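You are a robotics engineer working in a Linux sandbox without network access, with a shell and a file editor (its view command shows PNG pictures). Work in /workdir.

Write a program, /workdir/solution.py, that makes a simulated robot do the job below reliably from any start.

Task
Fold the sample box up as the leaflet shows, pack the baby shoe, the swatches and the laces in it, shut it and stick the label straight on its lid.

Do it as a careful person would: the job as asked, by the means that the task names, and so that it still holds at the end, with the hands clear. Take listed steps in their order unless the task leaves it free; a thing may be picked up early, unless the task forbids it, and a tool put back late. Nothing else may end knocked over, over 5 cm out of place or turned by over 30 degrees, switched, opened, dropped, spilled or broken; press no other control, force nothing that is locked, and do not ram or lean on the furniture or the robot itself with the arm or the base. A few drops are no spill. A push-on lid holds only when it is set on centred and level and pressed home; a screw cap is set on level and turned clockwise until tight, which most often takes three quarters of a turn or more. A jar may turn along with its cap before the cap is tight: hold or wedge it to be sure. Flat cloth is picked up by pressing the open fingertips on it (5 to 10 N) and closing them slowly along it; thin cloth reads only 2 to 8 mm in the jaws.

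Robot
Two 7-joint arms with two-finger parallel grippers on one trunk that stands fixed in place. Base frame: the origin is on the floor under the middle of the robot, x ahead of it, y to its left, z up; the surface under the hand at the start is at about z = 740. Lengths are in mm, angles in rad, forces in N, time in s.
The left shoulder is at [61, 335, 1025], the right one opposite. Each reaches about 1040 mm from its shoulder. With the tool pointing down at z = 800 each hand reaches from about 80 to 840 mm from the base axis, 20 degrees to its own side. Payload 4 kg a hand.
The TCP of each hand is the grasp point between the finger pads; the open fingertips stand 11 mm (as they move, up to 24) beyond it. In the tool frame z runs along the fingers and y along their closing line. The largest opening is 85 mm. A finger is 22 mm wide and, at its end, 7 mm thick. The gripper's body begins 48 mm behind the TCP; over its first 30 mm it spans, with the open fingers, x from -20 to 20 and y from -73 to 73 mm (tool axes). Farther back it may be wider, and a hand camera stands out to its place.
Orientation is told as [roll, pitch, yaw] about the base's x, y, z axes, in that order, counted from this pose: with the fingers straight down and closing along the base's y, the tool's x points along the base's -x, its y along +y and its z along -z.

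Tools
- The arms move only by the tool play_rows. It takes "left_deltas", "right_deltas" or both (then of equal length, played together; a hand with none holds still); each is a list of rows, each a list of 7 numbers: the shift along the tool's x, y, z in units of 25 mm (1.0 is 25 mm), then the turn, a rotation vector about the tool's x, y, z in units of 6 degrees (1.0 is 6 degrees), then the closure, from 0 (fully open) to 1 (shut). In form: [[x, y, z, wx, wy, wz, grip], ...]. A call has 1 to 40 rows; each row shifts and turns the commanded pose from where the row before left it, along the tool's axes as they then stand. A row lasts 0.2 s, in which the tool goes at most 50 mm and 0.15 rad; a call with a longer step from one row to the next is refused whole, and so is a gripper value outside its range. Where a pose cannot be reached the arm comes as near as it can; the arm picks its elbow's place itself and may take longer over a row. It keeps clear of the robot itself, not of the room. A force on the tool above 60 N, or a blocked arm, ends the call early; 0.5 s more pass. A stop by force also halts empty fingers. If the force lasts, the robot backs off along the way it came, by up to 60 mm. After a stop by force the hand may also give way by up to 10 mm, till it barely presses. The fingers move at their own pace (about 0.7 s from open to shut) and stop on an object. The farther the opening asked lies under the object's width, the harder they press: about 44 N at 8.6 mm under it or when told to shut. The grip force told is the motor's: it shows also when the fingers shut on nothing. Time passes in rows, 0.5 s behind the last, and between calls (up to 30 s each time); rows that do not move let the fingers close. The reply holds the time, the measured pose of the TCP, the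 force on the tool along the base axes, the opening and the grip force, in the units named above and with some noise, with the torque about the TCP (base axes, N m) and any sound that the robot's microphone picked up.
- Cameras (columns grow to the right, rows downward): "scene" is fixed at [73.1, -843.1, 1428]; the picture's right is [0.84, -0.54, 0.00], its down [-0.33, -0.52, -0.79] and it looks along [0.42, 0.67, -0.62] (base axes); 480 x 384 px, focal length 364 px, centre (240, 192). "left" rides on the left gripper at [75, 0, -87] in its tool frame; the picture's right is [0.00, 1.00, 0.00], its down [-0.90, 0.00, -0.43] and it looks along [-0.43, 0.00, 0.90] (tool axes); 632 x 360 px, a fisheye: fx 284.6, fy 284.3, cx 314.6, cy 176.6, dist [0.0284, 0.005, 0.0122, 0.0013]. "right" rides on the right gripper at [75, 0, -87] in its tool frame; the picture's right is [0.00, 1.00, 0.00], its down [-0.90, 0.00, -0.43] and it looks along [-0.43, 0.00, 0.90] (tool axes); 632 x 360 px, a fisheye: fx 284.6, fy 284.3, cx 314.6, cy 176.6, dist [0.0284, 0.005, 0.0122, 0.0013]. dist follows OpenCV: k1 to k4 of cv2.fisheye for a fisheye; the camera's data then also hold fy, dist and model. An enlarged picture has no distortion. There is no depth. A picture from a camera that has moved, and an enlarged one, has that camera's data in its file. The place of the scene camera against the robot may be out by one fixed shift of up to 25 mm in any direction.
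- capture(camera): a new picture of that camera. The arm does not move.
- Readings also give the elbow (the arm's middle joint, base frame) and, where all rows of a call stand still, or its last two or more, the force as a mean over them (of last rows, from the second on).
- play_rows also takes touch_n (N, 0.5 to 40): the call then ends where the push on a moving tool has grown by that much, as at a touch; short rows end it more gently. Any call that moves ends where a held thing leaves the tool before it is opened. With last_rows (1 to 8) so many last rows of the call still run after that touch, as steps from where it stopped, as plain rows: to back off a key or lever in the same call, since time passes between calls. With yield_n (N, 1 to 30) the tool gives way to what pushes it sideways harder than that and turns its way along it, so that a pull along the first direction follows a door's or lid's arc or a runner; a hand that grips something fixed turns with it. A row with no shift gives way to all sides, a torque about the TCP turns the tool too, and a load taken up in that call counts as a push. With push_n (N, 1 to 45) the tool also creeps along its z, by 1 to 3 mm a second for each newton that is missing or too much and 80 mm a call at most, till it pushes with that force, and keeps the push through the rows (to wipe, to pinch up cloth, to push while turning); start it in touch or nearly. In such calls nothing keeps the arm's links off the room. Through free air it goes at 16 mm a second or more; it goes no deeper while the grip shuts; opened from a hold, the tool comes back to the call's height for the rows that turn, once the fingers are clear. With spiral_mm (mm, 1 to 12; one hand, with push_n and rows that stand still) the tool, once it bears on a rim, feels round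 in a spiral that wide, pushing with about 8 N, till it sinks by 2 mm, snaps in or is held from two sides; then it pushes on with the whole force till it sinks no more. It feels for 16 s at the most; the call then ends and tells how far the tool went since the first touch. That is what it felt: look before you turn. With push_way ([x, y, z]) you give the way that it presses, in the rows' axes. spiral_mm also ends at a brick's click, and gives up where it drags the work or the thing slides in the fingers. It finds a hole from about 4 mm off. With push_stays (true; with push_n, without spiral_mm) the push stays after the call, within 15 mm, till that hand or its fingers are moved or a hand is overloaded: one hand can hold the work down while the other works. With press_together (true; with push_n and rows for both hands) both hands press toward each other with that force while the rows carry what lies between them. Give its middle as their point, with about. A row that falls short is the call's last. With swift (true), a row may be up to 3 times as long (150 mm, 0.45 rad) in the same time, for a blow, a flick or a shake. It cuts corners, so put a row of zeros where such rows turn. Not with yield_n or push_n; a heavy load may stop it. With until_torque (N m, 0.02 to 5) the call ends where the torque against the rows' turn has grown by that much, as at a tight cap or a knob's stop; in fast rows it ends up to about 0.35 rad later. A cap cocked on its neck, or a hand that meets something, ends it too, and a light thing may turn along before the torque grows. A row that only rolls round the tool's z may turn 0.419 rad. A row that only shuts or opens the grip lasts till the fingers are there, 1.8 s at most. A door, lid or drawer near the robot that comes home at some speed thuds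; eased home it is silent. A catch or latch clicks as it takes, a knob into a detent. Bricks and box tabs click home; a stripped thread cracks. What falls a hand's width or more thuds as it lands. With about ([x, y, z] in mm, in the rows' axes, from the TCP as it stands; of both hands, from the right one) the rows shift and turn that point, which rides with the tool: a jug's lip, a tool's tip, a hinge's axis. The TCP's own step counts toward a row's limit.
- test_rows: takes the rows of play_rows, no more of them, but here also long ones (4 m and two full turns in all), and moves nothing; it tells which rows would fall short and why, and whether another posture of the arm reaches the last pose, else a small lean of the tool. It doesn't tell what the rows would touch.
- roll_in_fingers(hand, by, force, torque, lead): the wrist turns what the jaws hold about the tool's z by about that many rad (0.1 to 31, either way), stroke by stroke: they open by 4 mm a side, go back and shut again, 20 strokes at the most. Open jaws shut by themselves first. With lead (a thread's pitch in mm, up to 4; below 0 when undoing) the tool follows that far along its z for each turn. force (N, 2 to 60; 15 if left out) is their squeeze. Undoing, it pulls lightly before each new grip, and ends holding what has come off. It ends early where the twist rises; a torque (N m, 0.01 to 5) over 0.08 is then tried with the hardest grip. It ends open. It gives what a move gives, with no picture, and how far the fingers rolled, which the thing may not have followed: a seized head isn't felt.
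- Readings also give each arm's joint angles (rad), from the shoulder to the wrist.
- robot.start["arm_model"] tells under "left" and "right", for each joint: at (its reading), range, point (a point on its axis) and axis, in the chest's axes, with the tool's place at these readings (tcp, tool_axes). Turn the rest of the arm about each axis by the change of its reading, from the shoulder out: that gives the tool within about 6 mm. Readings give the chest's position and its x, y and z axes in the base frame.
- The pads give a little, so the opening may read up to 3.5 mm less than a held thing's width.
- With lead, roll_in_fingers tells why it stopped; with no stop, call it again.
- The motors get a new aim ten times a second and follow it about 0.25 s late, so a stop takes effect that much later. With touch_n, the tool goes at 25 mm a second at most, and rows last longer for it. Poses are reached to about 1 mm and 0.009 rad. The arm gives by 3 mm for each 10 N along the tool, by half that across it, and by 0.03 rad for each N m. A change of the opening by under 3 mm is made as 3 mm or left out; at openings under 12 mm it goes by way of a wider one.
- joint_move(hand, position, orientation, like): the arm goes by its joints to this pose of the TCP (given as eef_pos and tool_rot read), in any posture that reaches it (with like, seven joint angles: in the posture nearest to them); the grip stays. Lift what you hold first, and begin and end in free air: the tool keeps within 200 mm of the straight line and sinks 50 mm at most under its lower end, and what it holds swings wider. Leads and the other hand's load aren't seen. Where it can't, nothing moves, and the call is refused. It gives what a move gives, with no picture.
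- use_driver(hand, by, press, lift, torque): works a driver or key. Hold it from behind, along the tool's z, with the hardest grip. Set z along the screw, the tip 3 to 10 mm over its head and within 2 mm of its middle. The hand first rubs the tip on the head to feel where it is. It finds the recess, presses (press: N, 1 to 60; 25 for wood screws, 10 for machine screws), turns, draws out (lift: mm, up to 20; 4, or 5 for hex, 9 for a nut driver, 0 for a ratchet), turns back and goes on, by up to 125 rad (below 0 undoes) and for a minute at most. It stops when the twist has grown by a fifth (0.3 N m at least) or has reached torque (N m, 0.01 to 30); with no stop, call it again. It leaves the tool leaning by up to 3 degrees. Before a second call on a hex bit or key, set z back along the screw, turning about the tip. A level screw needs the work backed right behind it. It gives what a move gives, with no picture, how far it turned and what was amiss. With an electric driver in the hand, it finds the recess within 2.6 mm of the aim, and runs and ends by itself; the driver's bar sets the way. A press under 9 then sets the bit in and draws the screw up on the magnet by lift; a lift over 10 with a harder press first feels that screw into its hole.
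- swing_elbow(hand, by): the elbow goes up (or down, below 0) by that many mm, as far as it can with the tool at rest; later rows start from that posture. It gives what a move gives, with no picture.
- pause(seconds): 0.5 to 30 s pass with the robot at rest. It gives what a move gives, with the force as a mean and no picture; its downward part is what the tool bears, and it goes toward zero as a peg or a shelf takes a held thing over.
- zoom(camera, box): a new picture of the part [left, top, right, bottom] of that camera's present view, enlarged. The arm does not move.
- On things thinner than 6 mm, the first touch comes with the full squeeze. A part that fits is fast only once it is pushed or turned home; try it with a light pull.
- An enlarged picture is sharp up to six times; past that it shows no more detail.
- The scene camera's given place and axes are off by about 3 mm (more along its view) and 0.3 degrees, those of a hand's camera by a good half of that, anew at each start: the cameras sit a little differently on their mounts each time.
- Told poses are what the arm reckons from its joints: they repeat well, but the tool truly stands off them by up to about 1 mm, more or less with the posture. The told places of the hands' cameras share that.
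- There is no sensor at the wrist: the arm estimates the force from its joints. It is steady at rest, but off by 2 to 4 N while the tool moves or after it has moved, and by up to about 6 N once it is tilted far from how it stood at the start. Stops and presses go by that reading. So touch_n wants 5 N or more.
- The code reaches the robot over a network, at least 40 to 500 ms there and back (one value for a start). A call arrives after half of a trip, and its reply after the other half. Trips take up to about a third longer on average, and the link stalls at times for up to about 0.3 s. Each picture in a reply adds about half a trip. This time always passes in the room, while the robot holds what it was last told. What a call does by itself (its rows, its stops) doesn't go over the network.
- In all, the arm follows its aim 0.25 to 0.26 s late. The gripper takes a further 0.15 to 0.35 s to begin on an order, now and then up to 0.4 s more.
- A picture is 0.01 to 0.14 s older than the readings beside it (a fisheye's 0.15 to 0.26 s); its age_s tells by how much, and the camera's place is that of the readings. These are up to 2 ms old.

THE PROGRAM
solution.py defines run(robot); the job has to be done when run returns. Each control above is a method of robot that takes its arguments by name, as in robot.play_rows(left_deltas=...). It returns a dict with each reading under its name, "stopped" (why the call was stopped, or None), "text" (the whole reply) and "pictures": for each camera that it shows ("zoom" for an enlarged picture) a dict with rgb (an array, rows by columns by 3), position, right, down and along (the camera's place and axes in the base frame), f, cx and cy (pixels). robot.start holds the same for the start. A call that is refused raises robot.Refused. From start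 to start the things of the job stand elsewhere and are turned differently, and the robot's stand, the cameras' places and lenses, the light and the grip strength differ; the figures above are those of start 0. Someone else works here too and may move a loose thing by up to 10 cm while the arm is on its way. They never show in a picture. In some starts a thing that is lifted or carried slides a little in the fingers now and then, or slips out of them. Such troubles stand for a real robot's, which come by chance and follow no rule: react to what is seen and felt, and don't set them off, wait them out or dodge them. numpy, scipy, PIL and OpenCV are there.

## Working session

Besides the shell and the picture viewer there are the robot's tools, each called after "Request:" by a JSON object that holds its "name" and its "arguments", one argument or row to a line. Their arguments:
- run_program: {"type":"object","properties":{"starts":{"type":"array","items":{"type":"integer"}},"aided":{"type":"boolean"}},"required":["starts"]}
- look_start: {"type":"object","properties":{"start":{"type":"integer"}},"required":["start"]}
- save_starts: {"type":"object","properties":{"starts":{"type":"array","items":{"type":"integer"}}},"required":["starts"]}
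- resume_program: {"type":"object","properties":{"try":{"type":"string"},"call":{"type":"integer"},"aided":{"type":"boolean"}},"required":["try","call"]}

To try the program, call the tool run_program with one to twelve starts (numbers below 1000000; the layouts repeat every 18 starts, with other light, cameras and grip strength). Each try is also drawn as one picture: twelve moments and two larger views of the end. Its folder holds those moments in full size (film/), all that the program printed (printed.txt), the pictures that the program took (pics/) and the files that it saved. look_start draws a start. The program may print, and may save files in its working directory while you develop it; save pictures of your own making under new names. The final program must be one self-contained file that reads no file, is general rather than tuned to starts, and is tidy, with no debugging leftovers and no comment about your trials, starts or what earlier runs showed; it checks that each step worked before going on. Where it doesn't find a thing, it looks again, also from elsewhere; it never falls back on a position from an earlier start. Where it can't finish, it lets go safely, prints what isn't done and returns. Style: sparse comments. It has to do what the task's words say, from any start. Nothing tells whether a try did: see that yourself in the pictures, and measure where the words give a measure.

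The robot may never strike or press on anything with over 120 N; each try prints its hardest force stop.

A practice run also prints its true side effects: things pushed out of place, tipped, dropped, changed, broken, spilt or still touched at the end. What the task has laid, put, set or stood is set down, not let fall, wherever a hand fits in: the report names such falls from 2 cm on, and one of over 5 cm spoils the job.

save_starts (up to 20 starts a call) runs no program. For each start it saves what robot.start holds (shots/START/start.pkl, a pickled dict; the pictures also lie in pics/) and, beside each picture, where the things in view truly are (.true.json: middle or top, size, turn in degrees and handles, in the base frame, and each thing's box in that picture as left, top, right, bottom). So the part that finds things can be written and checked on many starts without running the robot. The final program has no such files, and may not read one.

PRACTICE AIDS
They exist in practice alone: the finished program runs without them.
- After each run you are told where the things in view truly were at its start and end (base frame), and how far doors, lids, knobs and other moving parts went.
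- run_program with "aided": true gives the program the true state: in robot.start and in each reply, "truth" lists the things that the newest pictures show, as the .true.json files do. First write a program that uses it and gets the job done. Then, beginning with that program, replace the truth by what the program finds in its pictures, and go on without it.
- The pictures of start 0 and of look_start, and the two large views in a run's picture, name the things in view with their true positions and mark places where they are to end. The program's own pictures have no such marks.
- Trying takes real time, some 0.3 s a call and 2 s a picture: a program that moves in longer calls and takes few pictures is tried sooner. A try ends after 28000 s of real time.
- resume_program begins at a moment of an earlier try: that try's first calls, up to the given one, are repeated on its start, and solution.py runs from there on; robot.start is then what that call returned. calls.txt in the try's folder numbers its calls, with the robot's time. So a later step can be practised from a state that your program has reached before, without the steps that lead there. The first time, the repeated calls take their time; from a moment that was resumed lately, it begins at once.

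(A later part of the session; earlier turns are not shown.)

Request:
{"name": "run_program", "arguments": {
  "starts": [9,10,11,13,14,15,16,17,8,3],
  "aided": true
}}

```text
start 9: the program ran to its end; ended at 603 s after 297 calls; force stops 0; side effects: none; picture: runs/047_start9/film.png
truly, at the start (base frame, mm): sample box middle [373.0, 96.0, 741.0], turned -96.0 degrees; baby shoe middle [266.0, -158.0, 762.0], turned 166.0 degrees; sample box inside top [377.0, 95.0, 743.0], turned -96.0 degrees; swatches middle [583.0, -207.0, 748.0], turned -103.0 degrees; laces middle [298.0, 326.0, 749.0], turned 101.0 degrees; label middle [454.0, 423.0, 815.0], turned -95.0 degrees; label feeder middle [491.0, 420.0, 777.0], turned -95.0 degrees; sample box right outer wall middle [361.0, -31.0, 741.0], turned to 0.0 degrees (shut 90.0, open 0.0); sample box right wall top middle [357.0, -68.0, 741.0], turned to 0.0 degrees (shut 90.0, open 0.0); sample box right inner wall middle [353.0, -105.0, 741.0], turned to 0.0 degrees (shut 90.0, open 0.0); sample box right back ear middle [458.0, -32.0, 741.0], turned to 0.0 degrees (shut 90.0, open 0.0); sample box left inner wall middle [394.0, 296.0, 741.0], turned to 0.0 degrees (shut 90.0, open 0.0); sample box right front ear middle [265.0, -13.0, 741.0], turned to -0.0 degrees (shut 90.0, open 0.0); sample box left wall top middle [390.0, 260.0, 741.0], turned to 0.0 degrees (shut 90.0, open 0.0); sample box back wall middle [471.0, 86.0, 741.0], turned to 0.0 degrees (shut 90.0, open 0.0); sample box front wall middle [276.0, 105.0, 741.0], turned to 0.0 degrees (shut 90.0, open 0.0)
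truly, at the end (base frame, mm): label middle [459.0, 37.0, 809.0], turned -88.0 degrees; label feeder middle [491.0, 420.0, 777.0], turned -95.0 degrees; football boot middle [433.0, -358.0, 775.0], turned 90.0 degrees; sample box left wall top middle [450.0, 149.0, 810.0], turned to 89.4 degrees (shut 90.0, open 0.0); sample box left outer wall middle [449.0, 153.0, 776.0], turned to 89.6 degrees (shut 90.0, open 0.0); leaflet middle [740.0, -275.0, 873.0], turned -90.0 degrees; sample box left inner wall middle [450.0, 146.0, 776.0], turned to 90.0 degrees (shut 90.0, open 0.0); sample box left lid wing middle [451.0, 135.0, 782.0], turned to 103.2 degrees (shut 90.0, open 0.0); shoe jack middle [475.0, -599.0, 793.0], turned 180.0 degrees; sample box lid middle [456.0, 59.0, 807.0], turned to 91.1 degrees (shut 90.0, open 0.0); sample box back wall middle [518.0, 63.0, 776.0], turned to 91.0 degrees (shut 90.0, open 0.0); sample box right wall top middle [461.0, -31.0, 810.0], turned to 82.5 degrees (shut 90.0, open 0.0); sample box tuck flap middle [394.0, 56.0, 774.0], turned to 88.5 degrees (shut 90.0, open 0.0); sample box front wall middle [391.0, 55.0, 775.0], turned to 89.3 degrees (shut 90.0, open 0.0); sample box right outer wall middle [461.0, -34.0, 776.0], turned to 89.6 degrees (shut 90.0, open 0.0)
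truly, parts that move: sample box right outer wall turns from 90 (shut) to 0 (open) degrees: 0 at the start, -1.9 to 90.4 on the way, 89.6 at the end; sample box right wall top turns from 90 (shut) to 0 (open) degrees: 0 at the start, -0.1 to 84.6 on the way, 82.5 at the end; sample box right inner wall turns from 90 (shut) to 0 (open) degrees: 0 at the start, 0 to 133 on the way, 96.8 at the end; sample box right back ear turns from 90 (shut) to 0 (open) degrees: 0 at the start, -0.5 to 172 on the way, 89.6 at the end; sample box left inner wall turns from 90 (shut) to 0 (open) degrees: 0 at the start, 0 to 134.1 on the way, 90 at the end; sample box right front ear turns from 90 (shut) to 0 (open) degrees: -0 at the start, -9.9 to 166.7 on the way, 89.6 at the end; sample box left wall top turns from 90 (shut) to 0 (open) degrees: 0 at the start, 0 to 91.2 on the way, 89.4 at the end; sample box back wall turns from 90 (shut) to 0 (open) degrees: 0 at the start, -1 to 134.6 on the way, 91 at the end

start 10: the program ran to its end; ended at 620 s after 280 calls; force stops 0; side effects: none; picture: runs/047_start10/film.png
truly, at the start (base frame, mm): sample box middle [495.0, 68.0, 741.0], turned -116.0 degrees; baby shoe middle [697.0, -179.0, 762.0], turned 101.0 degrees; sample box inside top [498.0, 67.0, 743.0], turned -116.0 degrees; swatches middle [521.0, -162.0, 748.0], turned 102.0 degrees; laces middle [463.0, 332.0, 749.0], turned -10.0 degrees; label middle [657.0, 386.0, 815.0], turned -115.0 degrees; sample box right wall top middle [423.0, -80.0, 741.0], turned to 0.0 degrees (shut 90.0, open 0.0); sample box right inner wall middle [407.0, -113.0, 741.0], turned to 0.0 degrees (shut 90.0, open 0.0); sample box right outer wall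 middle [439.0, -47.0, 741.0], turned to 0.0 degrees (shut 90.0, open 0.0); sample box right back ear middle [530.0, -81.0, 741.0], turned to 0.0 degrees (shut 90.0, open 0.0); sample box right front ear middle [356.0, 3.0, 741.0], turned to -0.0 degrees (shut 90.0, open 0.0); sample box left front ear middle [459.0, 217.0, 741.0], turned to -0.0 degrees (shut 90.0, open 0.0); sample box right lid wing middle [624.0, -113.0, 741.0], turned to 0.0 degrees (shut 90.0, open 0.0); sample box back wall middle [583.0, 26.0, 741.0], turned to -0.0 degrees (shut 90.0, open 0.0); sample box left inner wall middle [583.0, 250.0, 741.0], turned to 0.0 degrees (shut 90.0, open 0.0); sample box left wall top middle [567.0, 217.0, 741.0], turned to 0.0 degrees (shut 90.0, open 0.0)
truly, at the end (base frame, mm): label middle [540.0, 78.0, 809.0], turned -102.0 degrees; sample box left wall top middle [557.0, 187.0, 809.0], turned to 90.4 degrees (shut 90.0, open 0.0); football boot middle [583.0, -408.0, 775.0], turned 90.0 degrees; sample box left outer wall middle [557.0, 190.0, 776.0], turned to 89.6 degrees (shut 90.0, open 0.0); sample box left inner wall middle [556.0, 183.0, 776.0], turned to 89.0 degrees (shut 90.0, open 0.0); sample box left lid wing middle [554.0, 173.0, 782.0], turned to 103.1 degrees (shut 90.0, open 0.0); label feeder middle [690.0, 370.0, 777.0], turned -115.0 degrees; sample box lid middle [540.0, 98.0, 807.0], turned to 91.1 degrees (shut 90.0, open 0.0); sample box front wall middle [476.0, 111.0, 775.0], turned to 89.3 degrees (shut 90.0, open 0.0); sample box tuck flap middle [479.0, 110.0, 774.0], turned to 88.5 degrees (shut 90.0, open 0.0); sample box back wall middle [602.0, 87.0, 776.0], turned to 91.0 degrees (shut 90.0, open 0.0); sample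 box right wall top middle [523.0, 10.0, 810.0], turned to 86.7 degrees (shut 90.0, open 0.0); shoe jack middle [625.0, -649.0, 793.0], turned 180.0 degrees; sample box right inner wall middle [523.0, 14.0, 776.0], turned to 92.7 degrees (shut 90.0, open 0.0); sample box right outer wall middle [522.0, 7.0, 776.0], turned to 89.6 degrees (shut 90.0, open 0.0); leaflet middle [881.0, -314.0, 873.0], turned -90.0 degrees
truly, parts that move: sample box right wall top turns from 90 (shut) to 0 (open) degrees: 0 at the start, 0 to 88.9 on the way, 86.7 at the end; sample box right inner wall turns from 90 (shut) to 0 (open) degrees: 0 at the start, 0 to 133.8 on the way, 92.7 at the end; sample box right outer wall turns from 90 (shut) to 0 (open) degrees: 0 at the start, -1.9 to 90.4 on the way, 89.6 at the end; sample box right back ear turns from 90 (shut) to 0 (open) degrees: 0 at the start, -0.4 to 172 on the way, 89.6 at the end; sample box right front ear turns from 90 (shut) to 0 (open) degrees: -0 at the start, -11.4 to 168.5 on the way, 89.6 at the end; sample box left front ear turns from 90 (shut) to 0 (open) degrees: -0 at the start, -0 to 169.7 on the way, 89.6 at the end; sample box right lid wing turns from 90 (shut) to 0 (open) degrees: 0 at the start, -1.5 to 172 on the way, 101.7 at the end; sample box back wall turns from 90 (shut) to 0 (open) degrees: -0 at the start, -0.8 to 134.4 on the way, 91 at the end

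start 11: the program ran to its end; ended at 620 s after 284 calls; force stops 0; side effects: none; picture: runs/047_start11/film.png
truly, at the start (base frame, mm): sample box middle [408.0, -93.0, 741.0], turned -79.0 degrees; baby shoe middle [317.0, -336.0, 762.0], turned -110.0 degrees; sample box inside top [412.0, -92.0, 743.0], turned -79.0 degrees; swatches middle [517.0, -373.0, 748.0], turned -156.0 degrees; laces middle [287.0, 176.0, 749.0], turned -23.0 degrees; label middle [417.0, 296.0, 815.0], turned -69.0 degrees; sample box right inner wall middle [446.0, -291.0, 741.0], turned to 0.0 degrees (shut 90.0, open 0.0); sample box right wall top middle [439.0, -255.0, 741.0], turned to 0.0 degrees (shut 90.0, open 0.0); sample box right outer wall middle [432.0, -218.0, 741.0], turned to 0.0 degrees (shut 90.0, open 0.0); sample box left back ear middle [481.0, 42.0, 741.0], turned to 0.0 degrees (shut 90.0, open 0.0); sample box right back ear middle [525.0, -191.0, 741.0], turned to 0.0 degrees (shut 90.0, open 0.0); sample box left wall top middle [377.0, 69.0, 741.0], turned to 0.0 degrees (shut 90.0, open 0.0); sample box left outer wall middle [384.0, 32.0, 741.0], turned to 0.0 degrees (shut 90.0, open 0.0); sample box left inner wall middle [370.0, 105.0, 741.0], turned to 0.0 degrees (shut 90.0, open 0.0); sample box right front ear middle [335.0, -228.0, 741.0], turned to -0.0 degrees (shut 90.0, open 0.0); sample box left lid wing middle [580.0, 49.0, 741.0], turned to 0.0 degrees (shut 90.0, open 0.0)
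truly, at the end (base frame, mm): label middle [467.0, -96.0, 809.0], turned -93.0 degrees; label feeder middle [452.0, 309.0, 777.0], turned -69.0 degrees; sample box right wall top middle [459.0, -166.0, 810.0], turned to 85.0 degrees (shut 90.0, open 0.0); leaflet middle [720.0, -412.0, 873.0], turned -91.0 degrees; sample box right outer wall middle [459.0, -169.0, 776.0], turned to 89.6 degrees (shut 90.0, open 0.0); sample box right inner wall middle [459.0, -162.0, 777.0], turned to 94.3 degrees (shut 90.0, open 0.0); sample box right lid wing middle [460.0, -153.0, 782.0], turned to 101.7 degrees (shut 90.0, open 0.0); football boot middle [433.0, -508.0, 775.0], turned 90.0 degrees; sample box lid middle [463.0, -76.0, 807.0], turned to 91.1 degrees (shut 90.0, open 0.0); sample box back wall middle [526.0, -78.0, 776.0], turned to 91.0 degrees (shut 90.0, open 0.0); sample box tuck flap middle [401.0, -73.0, 774.0], turned to 88.5 degrees (shut 90.0, open 0.0); sample box front wall middle [398.0, -73.0, 775.0], turned to 89.4 degrees (shut 90.0, open 0.0); sample box left wall top middle [466.0, 14.0, 809.0], turned to 90.6 degrees (shut 90.0, open 0.0); sample box left outer wall middle [466.0, 18.0, 776.0], turned to 89.6 degrees (shut 90.0, open 0.0); sample box left inner wall middle [466.0, 11.0, 776.0], turned to 88.8 degrees (shut 90.0, open 0.0); sample box left lid wing middle [466.0, 0.0, 782.0], turned to 103.2 degrees (shut 90.0, open 0.0)
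truly, parts that move: sample box right inner wall turns from 90 (shut) to 0 (open) degrees: 0 at the start, 0 to 132.9 on the way, 94.3 at the end; sample box right wall top turns from 90 (shut) to 0 (open) degrees: 0 at the start, 0 to 89.6 on the way, 85 at the end; sample box right outer wall turns from 90 (shut) to 0 (open) degrees: 0 at the start, -1.9 to 90.4 on the way, 89.6 at the end; sample box left back ear turns from 90 (shut) to 0 (open) degrees: 0 at the start, 0 to 172 on the way, 89.6 at the end; sample box right back ear turns from 90 (shut) to 0 (open) degrees: 0 at the start, 0 to 172 on the way, 89.6 at the end; sample box left wall top turns from 90 (shut) to 0 (open) degrees: 0 at the start, 0 to 92.2 on the way, 90.6 at the end; sample box left outer wall turns from 90 (shut) to 0 (open) degrees: 0 at the start, -0.1 to 90.4 on the way, 89.6 at the end; sample box left inner wall turns from 90 (shut) to 0 (open) degrees: 0 at the start, 0 to 136 on the way, 88.8 at the end

start 13: the program ran to its end; ended at 571 s after 279 calls; force stops 0; side effects: none; picture: runs/047_start13/film.png
truly, at the start (base frame, mm): sample box middle [376.0, -65.0, 741.0], turned -94.0 degrees; baby shoe middle [333.0, -393.0, 762.0], turned 62.0 degrees; sample box inside top [380.0, -65.0, 743.0], turned -94.0 degrees; swatches middle [458.0, -433.0, 748.0], turned 109.0 degrees; laces middle [290.0, 190.0, 749.0], turned 91.0 degrees; label middle [482.0, 255.0, 815.0], turned -123.0 degrees; label feeder middle [513.0, 234.0, 777.0], turned -123.0 degrees; sample box left inner wall middle [391.0, 136.0, 741.0], turned to 0.0 degrees (shut 90.0, open 0.0); sample box left wall top middle [388.0, 99.0, 741.0], turned to 0.0 degrees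 (shut 90.0, open 0.0); leaflet middle [739.0, -459.0, 873.0], turned -90.0 degrees; sample box left outer wall middle [385.0, 62.0, 741.0], turned to 0.0 degrees (shut 90.0, open 0.0); sample box left back ear middle [481.0, 46.0, 741.0], turned to 0.0 degrees (shut 90.0, open 0.0); sample box right back ear middle [463.0, -191.0, 741.0], turned to 0.0 degrees (shut 90.0, open 0.0); sample box right inner wall middle [361.0, -266.0, 741.0], turned to 0.0 degrees (shut 90.0, open 0.0); sample box right lid wing middle [562.0, -187.0, 741.0], turned to 0.0 degrees (shut 90.0, open 0.0); sample box right wall top middle [363.0, -229.0, 741.0], turned to 0.0 degrees (shut 90.0, open 0.0)
truly, at the end (base frame, mm): sample box inside top [469.0, -83.0, 743.0], turned -91.0 degrees; label middle [466.0, -104.0, 809.0], turned -91.0 degrees; label feeder middle [513.0, 234.0, 777.0], turned -123.0 degrees; sample box right wall top middle [464.0, -173.0, 810.0], turned to 88.7 degrees (shut 90.0, open 0.0); sample box right outer wall middle [464.0, -176.0, 776.0], turned to 89.6 degrees (shut 90.0, open 0.0); sample box right lid wing middle [464.0, -160.0, 782.0], turned to 101.3 degrees (shut 90.0, open 0.0); leaflet middle [739.0, -459.0, 873.0], turned -90.0 degrees; football boot middle [433.0, -558.0, 775.0], turned 90.0 degrees; sample box lid middle [466.0, -83.0, 807.0], turned to 91.1 degrees (shut 90.0, open 0.0); sample box back wall middle [529.0, -84.0, 776.0], turned to 91.0 degrees (shut 90.0, open 0.0); sample box tuck flap middle [404.0, -82.0, 774.0], turned to 88.5 degrees (shut 90.0, open 0.0); sample box front wall middle [401.0, -82.0, 775.0], turned to 89.3 degrees (shut 90.0, open 0.0); sample box left wall top middle [467.0, 7.0, 810.0], turned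 to 87.4 degrees (shut 90.0, open 0.0); sample box left outer wall middle [467.0, 11.0, 776.0], turned to 89.6 degrees (shut 90.0, open 0.0); sample box left lid wing middle [467.0, -7.0, 782.0], turned to 103.1 degrees (shut 90.0, open 0.0); sample box left inner wall middle [467.0, 4.0, 776.0], turned to 92.0 degrees (shut 90.0, open 0.0)
truly, parts that move: sample box left inner wall turns from 90 (shut) to 0 (open) degrees: 0 at the start, 0 to 134.4 on the way, 92 at the end; sample box left wall top turns from 90 (shut) to 0 (open) degrees: 0 at the start, 0 to 89 on the way, 87.4 at the end; sample box left outer wall turns from 90 (shut) to 0 (open) degrees: 0 at the start, -0.1 to 90.4 on the way, 89.6 at the end; sample box left back ear turns from 90 (shut) to 0 (open) degrees: 0 at the start, 0 to 172 on the way, 89.6 at the end; sample box right back ear turns from 90 (shut) to 0 (open) degrees: 0 at the start, 0 to 172 on the way, 89.6 at the end; sample box right inner wall turns from 90 (shut) to 0 (open) degrees: 0 at the start, 0 to 132.4 on the way, 90.7 at the end; sample box right lid wing turns from 90 (shut) to 0 (open) degrees: 0 at the start, -1.5 to 172 on the way, 101.3 at the end; sample box right wall top turns from 90 (shut) to 0 (open) degrees: 0 at the start, 0 to 91.2 on the way, 88.7 at the end

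start 14: the program ran to its end; ended at 606 s after 270 calls; force stops 0; side effects: none; picture: runs/047_start14/film.png
truly, at the start (base frame, mm): sample box middle [499.0, 31.0, 741.0], turned -87.0 degrees; baby shoe middle [430.0, -272.0, 762.0], turned 92.0 degrees; sample box inside top [503.0, 31.0, 743.0], turned -87.0 degrees; swatches middle [657.0, -300.0, 748.0], turned 6.0 degrees; laces middle [415.0, 345.0, 749.0], turned -164.0 degrees; label middle [535.0, 404.0, 815.0], turned -80.0 degrees; sample box left inner wall middle [487.0, 232.0, 741.0], turned to 0.0 degrees (shut 90.0, open 0.0); label feeder middle [571.0, 410.0, 777.0], turned -80.0 degrees; sample box left wall top middle [489.0, 195.0, 741.0], turned to 0.0 degrees (shut 90.0, open 0.0); sample box right inner wall middle [511.0, -171.0, 741.0], turned to 0.0 degrees (shut 90.0, open 0.0); sample box right wall top middle [509.0, -134.0, 741.0], turned to 0.0 degrees (shut 90.0, open 0.0); sample box right outer wall middle [506.0, -97.0, 741.0], turned to 0.0 degrees (shut 90.0, open 0.0); sample box left outer wall middle [491.0, 158.0, 741.0], turned to 0.0 degrees (shut 90.0, open 0.0); sample box left back ear middle [588.0, 155.0, 741.0], turned to 0.0 degrees (shut 90.0, open 0.0); sample box right back ear middle [602.0, -82.0, 741.0], turned to 0.0 degrees (shut 90.0, open 0.0); sample box right front ear middle [409.0, -94.0, 741.0], turned to -0.0 degrees (shut 90.0, open 0.0)
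truly, at the end (base frame, mm): label middle [500.0, 10.0, 809.0], turned -91.0 degrees; label feeder middle [571.0, 410.0, 777.0], turned -80.0 degrees; football boot middle [533.0, -408.0, 775.0], turned 90.0 degrees; sample box left wall top middle [491.0, 122.0, 810.0], turned to 88.2 degrees (shut 90.0, open 0.0); sample box left outer wall middle [491.0, 125.0, 776.0], turned to 89.6 degrees (shut 90.0, open 0.0); sample box left inner wall middle [491.0, 118.0, 776.0], turned to 91.1 degrees (shut 90.0, open 0.0); sample box left lid wing middle [492.0, 108.0, 782.0], turned to 103.1 degrees (shut 90.0, open 0.0); sample box right wall top middle [496.0, -59.0, 810.0], turned to 85.5 degrees (shut 90.0, open 0.0); sample box right outer wall middle [496.0, -62.0, 776.0], turned to 89.6 degrees (shut 90.0, open 0.0); sample box right inner wall middle [496.0, -55.0, 777.0], turned to 93.9 degrees (shut 90.0, open 0.0); sample box lid middle [494.0, 31.0, 807.0], turned to 91.1 degrees (shut 90.0, open 0.0); leaflet middle [839.0, -325.0, 873.0], turned -90.0 degrees; shoe jack middle [575.0, -649.0, 793.0], turned -180.0 degrees; sample box back wall middle [557.0, 33.0, 776.0], turned to 91.1 degrees (shut 90.0, open 0.0); sample box front wall middle [429.0, 30.0, 775.0], turned to 89.3 degrees (shut 90.0, open 0.0)
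truly, parts that move: sample box left inner wall turns from 90 (shut) to 0 (open) degrees: 0 at the start, 0 to 136.2 on the way, 91.1 at the end; sample box left wall top turns from 90 (shut) to 0 (open) degrees: 0 at the start, 0 to 92.1 on the way, 88.2 at the end; sample box right inner wall turns from 90 (shut) to 0 (open) degrees: 0 at the start, 0 to 132.3 on the way, 93.9 at the end; sample box right wall top turns from 90 (shut) to 0 (open) degrees: 0 at the start, 0 to 87.8 on the way, 85.5 at the end; sample box right outer wall turns from 90 (shut) to 0 (open) degrees: 0 at the start, -1.7 to 90.4 on the way, 89.6 at the end; sample box left outer wall turns from 90 (shut) to 0 (open) degrees: 0 at the start, -0.1 to 90.4 on the way, 89.6 at the end; sample box left back ear turns from 90 (shut) to 0 (open) degrees: 0 at the start, 0 to 172 on the way, 89.6 at the end; sample box right back ear turns from 90 (shut) to 0 (open) degrees: 0 at the start, 0 to 172 on the way, 89.6 at the end

start 15: the program ran to its end; ended at 598 s after 265 calls; force stops 0; side effects: none; picture: runs/047_start15/film.png
truly, at the start (base frame, mm): sample box middle [467.0, 13.0, 741.0], turned -80.0 degrees; baby shoe middle [415.0, -290.0, 762.0], turned -107.0 degrees; sample box inside top [471.0, 14.0, 743.0], turned -80.0 degrees; swatches middle [553.0, -280.0, 748.0], turned 145.0 degrees; laces middle [466.0, 316.0, 749.0], turned 51.0 degrees; label middle [586.0, 327.0, 815.0], turned -86.0 degrees; sample box right inner wall middle [502.0, -186.0, 741.0], turned to 0.0 degrees (shut 90.0, open 0.0); sample box right wall top middle [496.0, -150.0, 741.0], turned to 0.0 degrees (shut 90.0, open 0.0); sample box right outer wall middle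 [489.0, -113.0, 741.0], turned to 0.0 degrees (shut 90.0, open 0.0); sample box right front ear middle [392.0, -121.0, 741.0], turned to -0.0 degrees (shut 90.0, open 0.0); sample box left inner wall middle [432.0, 211.0, 741.0], turned to 0.0 degrees (shut 90.0, open 0.0); sample box left wall top middle [438.0, 175.0, 741.0], turned to 0.0 degrees (shut 90.0, open 0.0); sample box right back ear middle [583.0, -87.0, 741.0], turned to 0.0 degrees (shut 90.0, open 0.0); sample box left back ear middle [542.0, 147.0, 741.0], turned to 0.0 degrees (shut 90.0, open 0.0); label feeder middle [623.0, 330.0, 777.0], turned -86.0 degrees; sample box left outer wall middle [445.0, 138.0, 741.0], turned to 0.0 degrees (shut 90.0, open 0.0)
truly, at the end (base frame, mm): label middle [504.0, -8.0, 809.0], turned -89.0 degrees; label feeder middle [623.0, 330.0, 777.0], turned -86.0 degrees; football boot middle [483.0, -458.0, 775.0], turned 90.0 degrees; sample box left wall top middle [501.0, 102.0, 810.0], turned to 88.7 degrees (shut 90.0, open 0.0); leaflet middle [776.0, -360.0, 873.0], turned -91.0 degrees; sample box left outer wall middle [501.0, 106.0, 776.0], turned to 89.6 degrees (shut 90.0, open 0.0); sample box right wall top middle [502.0, -78.0, 810.0], turned to 83.8 degrees (shut 90.0, open 0.0); sample box left inner wall middle [501.0, 99.0, 776.0], turned to 90.7 degrees (shut 90.0, open 0.0); sample box left lid wing middle [502.0, 88.0, 782.0], turned to 103.2 degrees (shut 90.0, open 0.0); sample box right outer wall middle [502.0, -81.0, 776.0], turned to 89.6 degrees (shut 90.0, open 0.0); sample box right inner wall middle [502.0, -74.0, 777.0], turned to 95.5 degrees (shut 90.0, open 0.0); sample box lid middle [502.0, 12.0, 807.0], turned to 91.1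 degrees (shut 90.0, open 0.0); sample box back wall middle [565.0, 13.0, 776.0], turned to 91.0 degrees (shut 90.0, open 0.0); sample box front wall middle [437.0, 12.0, 775.0], turned to 89.3 degrees (shut 90.0, open 0.0); shoe jack middle [525.0, -699.0, 793.0], turned -180.0 degrees
truly, parts that move: sample box right inner wall turns from 90 (shut) to 0 (open) degrees: 0 at the start, 0 to 133.1 on the way, 95.5 at the end; sample box right wall top turns from 90 (shut) to 0 (open) degrees: 0 at the start, -0.6 to 87.7 on the way, 83.8 at the end; sample box right outer wall turns from 90 (shut) to 0 (open) degrees: 0 at the start, -2 to 90.4 on the way, 89.6 at the end; sample box right front ear turns from 90 (shut) to 0 (open) degrees: -0 at the start, -11.1 to 170.9 on the way, 89.6 at the end; sample box left inner wall turns from 90 (shut) to 0 (open) degrees: 0 at the start, 0 to 135.5 on the way, 90.7 at the end; sample box left wall top turns from 90 (shut) to 0 (open) degrees: 0 at the start, 0 to 90.1 on the way, 88.7 at the end; sample box right back ear turns from 90 (shut) to 0 (open) degrees: 0 at the start, -0.3 to 172 on the way, 89.6 at the end; sample box left back ear turns from 90 (shut) to 0 (open) degrees: 0 at the start, -0.3 to 172 on the way, 89.6 at the end

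start 16: the program ran to its end; ended at 652 s after 270 calls; force stops 0; side effects: none; picture: runs/047_start16/film.png
truly, at the start (base frame, mm): sample box middle [439.0, 88.0, 741.0], turned -99.0 degrees; baby shoe middle [424.0, -257.0, 762.0], turned 57.0 degrees; sample box inside top [443.0, 87.0, 743.0], turned -99.0 degrees; swatches middle [594.0, -205.0, 748.0], turned -57.0 degrees; laces middle [503.0, 417.0, 749.0], turned -94.0 degrees; label middle [643.0, 293.0, 815.0], turned -97.0 degrees; sample box left inner wall middle [472.0, 287.0, 741.0], turned to 0.0 degrees (shut 90.0, open 0.0); label feeder middle [679.0, 289.0, 777.0], turned -97.0 degrees; sample box left wall top middle [466.0, 251.0, 741.0], turned to 0.0 degrees (shut 90.0, open 0.0); sample box right back ear middle [515.0, -45.0, 741.0], turned to 0.0 degrees (shut 90.0, open 0.0); sample box left outer wall middle [460.0, 214.0, 741.0], turned to 0.0 degrees (shut 90.0, open 0.0); sample box left back ear middle [554.0, 189.0, 741.0], turned to 0.0 degrees (shut 90.0, open 0.0); sample box right inner wall middle [406.0, -111.0, 741.0], turned to 0.0 degrees (shut 90.0, open 0.0); sample box right lid wing middle [614.0, -50.0, 741.0], turned to 0.0 degrees (shut 90.0, open 0.0); sample box right wall top middle [412.0, -75.0, 741.0], turned to 0.0 degrees (shut 90.0, open 0.0); sample box right outer wall middle [418.0, -38.0, 741.0], turned to 0.0 degrees (shut 90.0, open 0.0)
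truly, at the end (base frame, mm): label middle [415.0, 81.0, 809.0], turned -87.0 degrees; football boot middle [533.0, -408.0, 775.0], turned 90.0 degrees; sample box left wall top middle [407.0, 192.0, 810.0], turned to 87.7 degrees (shut 90.0, open 0.0); sample box left outer wall middle [407.0, 195.0, 776.0], turned to 89.6 degrees (shut 90.0, open 0.0); sample box left inner wall middle [407.0, 188.0, 776.0], turned to 91.7 degrees (shut 90.0, open 0.0); label feeder middle [679.0, 289.0, 777.0], turned -97.0 degrees; sample box lid middle [412.0, 102.0, 807.0], turned to 91.0 degrees (shut 90.0, open 0.0); sample box back wall middle [475.0, 105.0, 776.0], turned to 91.1 degrees (shut 90.0, open 0.0); leaflet middle [821.0, -311.0, 873.0], turned -95.0 degrees; sample box front wall middle [347.0, 99.0, 775.0], turned to 89.3 degrees (shut 90.0, open 0.0); shoe jack middle [575.0, -649.0, 793.0], turned 180.0 degrees; sample box right wall top middle [416.0, 12.0, 810.0], turned to 87.9 degrees (shut 90.0, open 0.0); sample box right inner wall middle [415.0, 16.0, 776.0], turned to 91.5 degrees (shut 90.0, open 0.0); sample box right outer wall middle [416.0, 8.0, 776.0], turned to 89.6 degrees (shut 90.0, open 0.0)
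truly, parts that move: sample box left inner wall turns from 90 (shut) to 0 (open) degrees: 0 at the start, 0 to 135.3 on the way, 91.7 at the end; sample box left wall top turns from 90 (shut) to 0 (open) degrees: 0 at the start, 0 to 89.2 on the way, 87.7 at the end; sample box right back ear turns from 90 (shut) to 0 (open) degrees: 0 at the start, 0 to 172 on the way, 89.6 at the end; sample box left outer wall turns from 90 (shut) to 0 (open) degrees: 0 at the start, -0.1 to 90.4 on the way, 89.6 at the end; sample box left back ear turns from 90 (shut) to 0 (open) degrees: 0 at the start, 0 to 171.7 on the way, 89.6 at the end; sample box right inner wall turns from 90 (shut) to 0 (open) degrees: 0 at the start, 0 to 134.5 on the way, 91.5 at the end; sample box right lid wing turns from 90 (shut) to 0 (open) degrees: 0 at the start, -1.5 to 172 on the way, 102.1 at the end; sample box right wall top turns from 90 (shut) to 0 (open) degrees: 0 at the start, 0 to 89.5 on the way, 87.9 at the end

start 17: the program ran to its end; ended at 658 s after 263 calls; force stops 0; side effects: none; picture: runs/047_start17/film.png
truly, at the start (base frame, mm): sample box middle [431.0, -32.0, 741.0], turned -104.0 degrees; baby shoe middle [469.0, -397.0, 762.0], turned -71.0 degrees; sample box inside top [434.0, -33.0, 743.0], turned -104.0 degrees; swatches middle [608.0, -370.0, 748.0], turned 114.0 degrees; laces middle [359.0, 310.0, 749.0], turned -166.0 degrees; label middle [589.0, 220.0, 815.0], turned -106.0 degrees; sample box right lid wing middle [595.0, -182.0, 741.0], turned to 0.0 degrees (shut 90.0, open 0.0); sample box right back ear middle [496.0, -170.0, 741.0], turned to 0.0 degrees (shut 90.0, open 0.0); leaflet middle [779.0, -409.0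, 873.0], turned -86.0 degrees; sample box right inner wall middle [383.0, -228.0, 741.0], turned to 0.0 degrees (shut 90.0, open 0.0); sample box right wall top middle [392.0, -192.0, 741.0], turned to 0.0 degrees (shut 90.0, open 0.0); sample box left wall top middle [469.0, 129.0, 741.0], turned to 0.0 degrees (shut 90.0, open 0.0); sample box left outer wall middle [461.0, 92.0, 741.0], turned to 0.0 degrees (shut 90.0, open 0.0); sample box right outer wall middle [400.0, -155.0, 741.0], turned to 0.0 degrees (shut 90.0, open 0.0); sample box left inner wall middle [478.0, 164.0, 741.0], turned to 0.0 degrees (shut 90.0, open 0.0); football boot middle [483.0, -508.0, 775.0], turned 90.0 degrees
truly, at the end (base frame, mm): label middle [406.0, -80.0, 809.0], turned -98.0 degrees; label feeder middle [624.0, 210.0, 777.0], turned -106.0 degrees; football boot middle [483.0, -508.0, 775.0], turned 90.0 degrees; sample box right wall top middle [392.0, -148.0, 810.0], turned to 86.7 degrees (shut 90.0, open 0.0); sample box right outer wall middle [392.0, -151.0, 776.0], turned to 89.6 degrees (shut 90.0, open 0.0); sample box right inner wall middle [393.0, -144.0, 776.0], turned to 92.7 degrees (shut 90.0, open 0.0); sample box right lid wing middle [395.0, -135.0, 782.0], turned to 101.8 degrees (shut 90.0, open 0.0); leaflet middle [779.0, -409.0, 873.0], turned -86.0 degrees; sample box back wall middle [468.0, -68.0, 776.0], turned to 91.0 degrees (shut 90.0, open 0.0); sample box lid middle [405.0, -59.0, 807.0], turned to 91.1 degrees (shut 90.0, open 0.0); sample box left wall top middle [418.0, 31.0, 810.0], turned to 85.2 degrees (shut 90.0, open 0.0); sample box left outer wall middle [418.0, 34.0, 776.0], turned to 89.6 degrees (shut 90.0, open 0.0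); sample box left inner wall middle [417.0, 27.0, 777.0], turned to 94.1 degrees (shut 90.0, open 0.0); sample box left lid wing middle [416.0, 17.0, 782.0], turned to 103.2 degrees (shut 90.0, open 0.0); sample box front wall middle [341.0, -50.0, 775.0], turned to 89.4 degrees (shut 90.0, open 0.0); shoe jack middle [525.0, -749.0, 793.0], turned 180.0 degrees
truly, parts that move: sample box right lid wing turns from 90 (shut) to 0 (open) degrees: 0 at the start, -3.4 to 172 on the way, 101.8 at the end; sample box right back ear turns from 90 (shut) to 0 (open) degrees: 0 at the start, 0 to 172 on the way, 89.6 at the end; sample box right inner wall turns from 90 (shut) to 0 (open) degrees: 0 at the start, 0 to 130.4 on the way, 92.7 at the end; sample box right wall top turns from 90 (shut) to 0 (open) degrees: 0 at the start, -0.5 to 88.6 on the way, 86.7 at the end; sample box left wall top turns from 90 (shut) to 0 (open) degrees: 0 at the start, 0 to 90 on the way, 85.2 at the end; sample box left outer wall turns from 90 (shut) to 0 (open) degrees: 0 at the start, 0 to 90.4 on the way, 89.6 at the end; sample box right outer wall turns from 90 (shut) to 0 (open) degrees: 0 at the start, -1.9 to 90.4 on the way, 89.6 at the end; sample box left inner wall turns from 90 (shut) to 0 (open) degrees: 0 at the start, 0 to 135.7 on the way, 94.1 at the end

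start 8: the program ran to its end; ended at 640 s after 266 calls; force stops 0; side effects: none; picture: runs/047_start8/film.png
truly, at the start (base frame, mm): sample box middle [387.0, -6.0, 741.0], turned -94.0 degrees; baby shoe middle [378.0, -318.0, 762.0], turned -71.0 degrees; sample box inside top [391.0, -6.0, 743.0], turned -94.0 degrees; swatches middle [501.0, -303.0, 748.0], turned -14.0 degrees; laces middle [342.0, 334.0, 749.0], turned 126.0 degrees; label middle [545.0, 301.0, 815.0], turned -74.0 degrees; sample box right inner wall middle [373.0, -207.0, 741.0], turned to 0.0 degrees (shut 90.0, open 0.0); sample box right back ear middle [475.0, -131.0, 741.0], turned to 0.0 degrees (shut 90.0, open 0.0); sample box right wall top middle [376.0, -171.0, 741.0], turned to 0.0 degrees (shut 90.0, open 0.0); sample box right outer wall middle [378.0, -133.0, 741.0], turned to 0.0 degrees (shut 90.0, open 0.0); sample box right lid wing middle [574.0, -127.0, 741.0], turned to 0.0 degrees (shut 90.0, open 0.0); football boot middle [483.0, -458.0, 775.0], turned 90.0 degrees; leaflet middle [742.0, -367.0, 873.0], turned -91.0 degrees; sample box left wall top middle [399.0, 158.0, 741.0], turned to 0.0 degrees (shut 90.0, open 0.0); sample box left inner wall middle [402.0, 195.0, 741.0], turned to 0.0 degrees (shut 90.0, open 0.0); sample box left outer wall middle [396.0, 121.0, 741.0], turned to 0.0 degrees (shut 90.0, open 0.0)
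truly, at the end (base frame, mm): label middle [507.0, -35.0, 809.0], turned -88.0 degrees; label feeder middle [581.0, 311.0, 777.0], turned -74.0 degrees; football boot middle [483.0, -458.0, 775.0], turned 90.0 degrees; leaflet middle [742.0, -367.0, 873.0], turned -91.0 degrees; sample box right wall top middle [508.0, -103.0, 810.0], turned to 86.6 degrees (shut 90.0, open 0.0); sample box right outer wall middle [508.0, -106.0, 776.0], turned to 89.6 degrees (shut 90.0, open 0.0); sample box left wall top middle [504.0, 77.0, 810.0], turned to 86.8 degrees (shut 90.0, open 0.0); sample box right inner wall middle [508.0, -99.0, 776.0], turned to 92.8 degrees (shut 90.0, open 0.0); sample box right lid wing middle [508.0, -90.0, 782.0], turned to 101.6 degrees (shut 90.0, open 0.0); sample box left outer wall middle [504.0, 81.0, 776.0], turned to 89.6 degrees (shut 90.0, open 0.0); sample box left inner wall middle [504.0, 74.0, 776.0], turned to 92.6 degrees (shut 90.0, open 0.0); sample box left lid wing middle [505.0, 63.0, 782.0], turned to 103.2 degrees (shut 90.0, open 0.0); sample box lid middle [507.0, -13.0, 807.0], turned to 91.2 degrees (shut 90.0, open 0.0); sample box front wall middle [442.0, -14.0, 775.0], turned to 89.4 degrees (shut 90.0, open 0.0); sample box back wall middle [570.0, -11.0, 776.0], turned to 90.9 degrees (shut 90.0, open 0.0); shoe jack middle [525.0, -699.0, 793.0], turned 180.0 degrees
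truly, parts that move: sample box right inner wall turns from 90 (shut) to 0 (open) degrees: 0 at the start, 0 to 133.4 on the way, 92.8 at the end; sample box right back ear turns from 90 (shut) to 0 (open) degrees: 0 at the start, 0 to 172 on the way, 89.6 at the end; sample box right wall top turns from 90 (shut) to 0 (open) degrees: 0 at the start, -0.3 to 90 on the way, 86.6 at the end; sample box right outer wall turns from 90 (shut) to 0 (open) degrees: 0 at the start, -1.9 to 90.4 on the way, 89.6 at the end; sample box right lid wing turns from 90 (shut) to 0 (open) degrees: 0 at the start, -1.5 to 172 on the way, 101.6 at the end; sample box left wall top turns from 90 (shut) to 0 (open) degrees: 0 at the start, 0 to 88.9 on the way, 86.8 at the end; sample box left inner wall turns from 90 (shut) to 0 (open) degrees: 0 at the start, 0 to 133.9 on the way, 92.6 at the end; sample box left outer wall turns from 90 (shut) to 0 (open) degrees: 0 at the start, -0.1 to 90.4 on the way, 89.6 at the end

start 3: the program ran to its end; ended at 539 s after 264 calls; force stops 0; side effects: none; picture: runs/047_start3/film.png
truly, at the start (base frame, mm): sample box middle [384.0, -5.0, 741.0], turned -86.0 degrees; baby shoe middle [252.0, -309.0, 762.0], turned 159.0 degrees; sample box inside top [388.0, -5.0, 743.0], turned -86.0 degrees; swatches middle [540.0, -271.0, 748.0], turned 115.0 degrees; laces middle [423.0, 364.0, 749.0], turned 156.0 degrees; label middle [555.0, 222.0, 815.0], turned -67.0 degrees; sample box left back ear middle [474.0, 120.0, 741.0], turned to 0.0 degrees (shut 90.0, open 0.0); sample box left wall top middle [374.0, 160.0, 741.0], turned to 0.0 degrees (shut 90.0, open 0.0); sample box left outer wall middle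 [377.0, 122.0, 741.0], turned to 0.0 degrees (shut 90.0, open 0.0); sample box right inner wall middle [397.0, -206.0, 741.0], turned to 0.0 degrees (shut 90.0, open 0.0); sample box left inner wall middle [372.0, 196.0, 741.0], turned to 0.0 degrees (shut 90.0, open 0.0); sample box right wall top middle [395.0, -169.0, 741.0], turned to 0.0 degrees (shut 90.0, open 0.0); label feeder middle [589.0, 236.0, 777.0], turned -67.0 degrees; sample box right back ear middle [488.0, -117.0, 741.0], turned to 0.0 degrees (shut 90.0, open 0.0); sample box right outer wall middle [392.0, -132.0, 741.0], turned to 0.0 degrees (shut 90.0, open 0.0); sample box left lid wing middle [573.0, 114.0, 741.0], turned to 0.0 degrees (shut 90.0, open 0.0)
truly, at the end (base frame, mm): label middle [394.0, -38.0, 809.0], turned -106.0 degrees; label feeder middle [589.0, 236.0, 777.0], turned -67.0 degrees; football boot middle [433.0, -458.0, 775.0], turned 90.0 degrees; leaflet middle [748.0, -372.0, 873.0], turned -89.0 degrees; sample box right wall top middle [371.0, -103.0, 810.0], turned to 86.9 degrees (shut 90.0, open 0.0); sample box left wall top middle [426.0, 68.0, 810.0], turned to 82.2 degrees (shut 90.0, open 0.0); sample box right outer wall middle [370.0, -107.0, 776.0], turned to 89.6 degrees (shut 90.0, open 0.0); sample box right inner wall middle [372.0, -100.0, 776.0], turned to 92.5 degrees (shut 90.0, open 0.0); sample box right lid wing middle [375.0, -91.0, 782.0], turned to 101.0 degrees (shut 90.0, open 0.0); sample box left outer wall middle [427.0, 72.0, 776.0], turned to 89.6 degrees (shut 90.0, open 0.0); sample box left inner wall middle [424.0, 65.0, 777.0], turned to 97.2 degrees (shut 90.0, open 0.0); sample box back wall middle [459.0, -37.0, 776.0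], turned to 91.0 degrees (shut 90.0, open 0.0); sample box lid middle [399.0, -18.0, 807.0], turned to 91.1 degrees (shut 90.0, open 0.0); shoe jack middle [475.0, -699.0, 793.0], turned -180.0 degrees; sample box front wall middle [337.0, 2.0, 775.0], turned to 89.3 degrees (shut 90.0, open 0.0); light switch rocker middle [833.0, 550.0, 1193.0], turned to 7.0 degrees (shut -7.0, open 7.0)
truly, parts that move: sample box left back ear turns from 90 (shut) to 0 (open) degrees: 0 at the start, 0 to 172 on the way, 89.6 at the end; sample box left wall top turns from 90 (shut) to 0 (open) degrees: 0 at the start, 0 to 89.6 on the way, 82.2 at the end; sample box left outer wall turns from 90 (shut) to 0 (open) degrees: 0 at the start, -0.1 to 90.4 on the way, 89.6 at the end; sample box right inner wall turns from 90 (shut) to 0 (open) degrees: 0 at the start, 0 to 133.5 on the way, 92.5 at the end; sample box left inner wall turns from 90 (shut) to 0 (open) degrees: 0 at the start, 0 to 135.9 on the way, 97.2 at the end; sample box right wall top turns from 90 (shut) to 0 (open) degrees: 0 at the start, -0.5 to 89.5 on the way, 86.9 at the end; sample box right back ear turns from 90 (shut) to 0 (open) degrees: 0 at the start, 0 to 172 on the way, 89.6 at the end; sample box right outer wall turns from 90 (shut) to 0 (open) degrees: 0 at the start, -1.9 to 90.4 on the way, 89.6 at the end
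```

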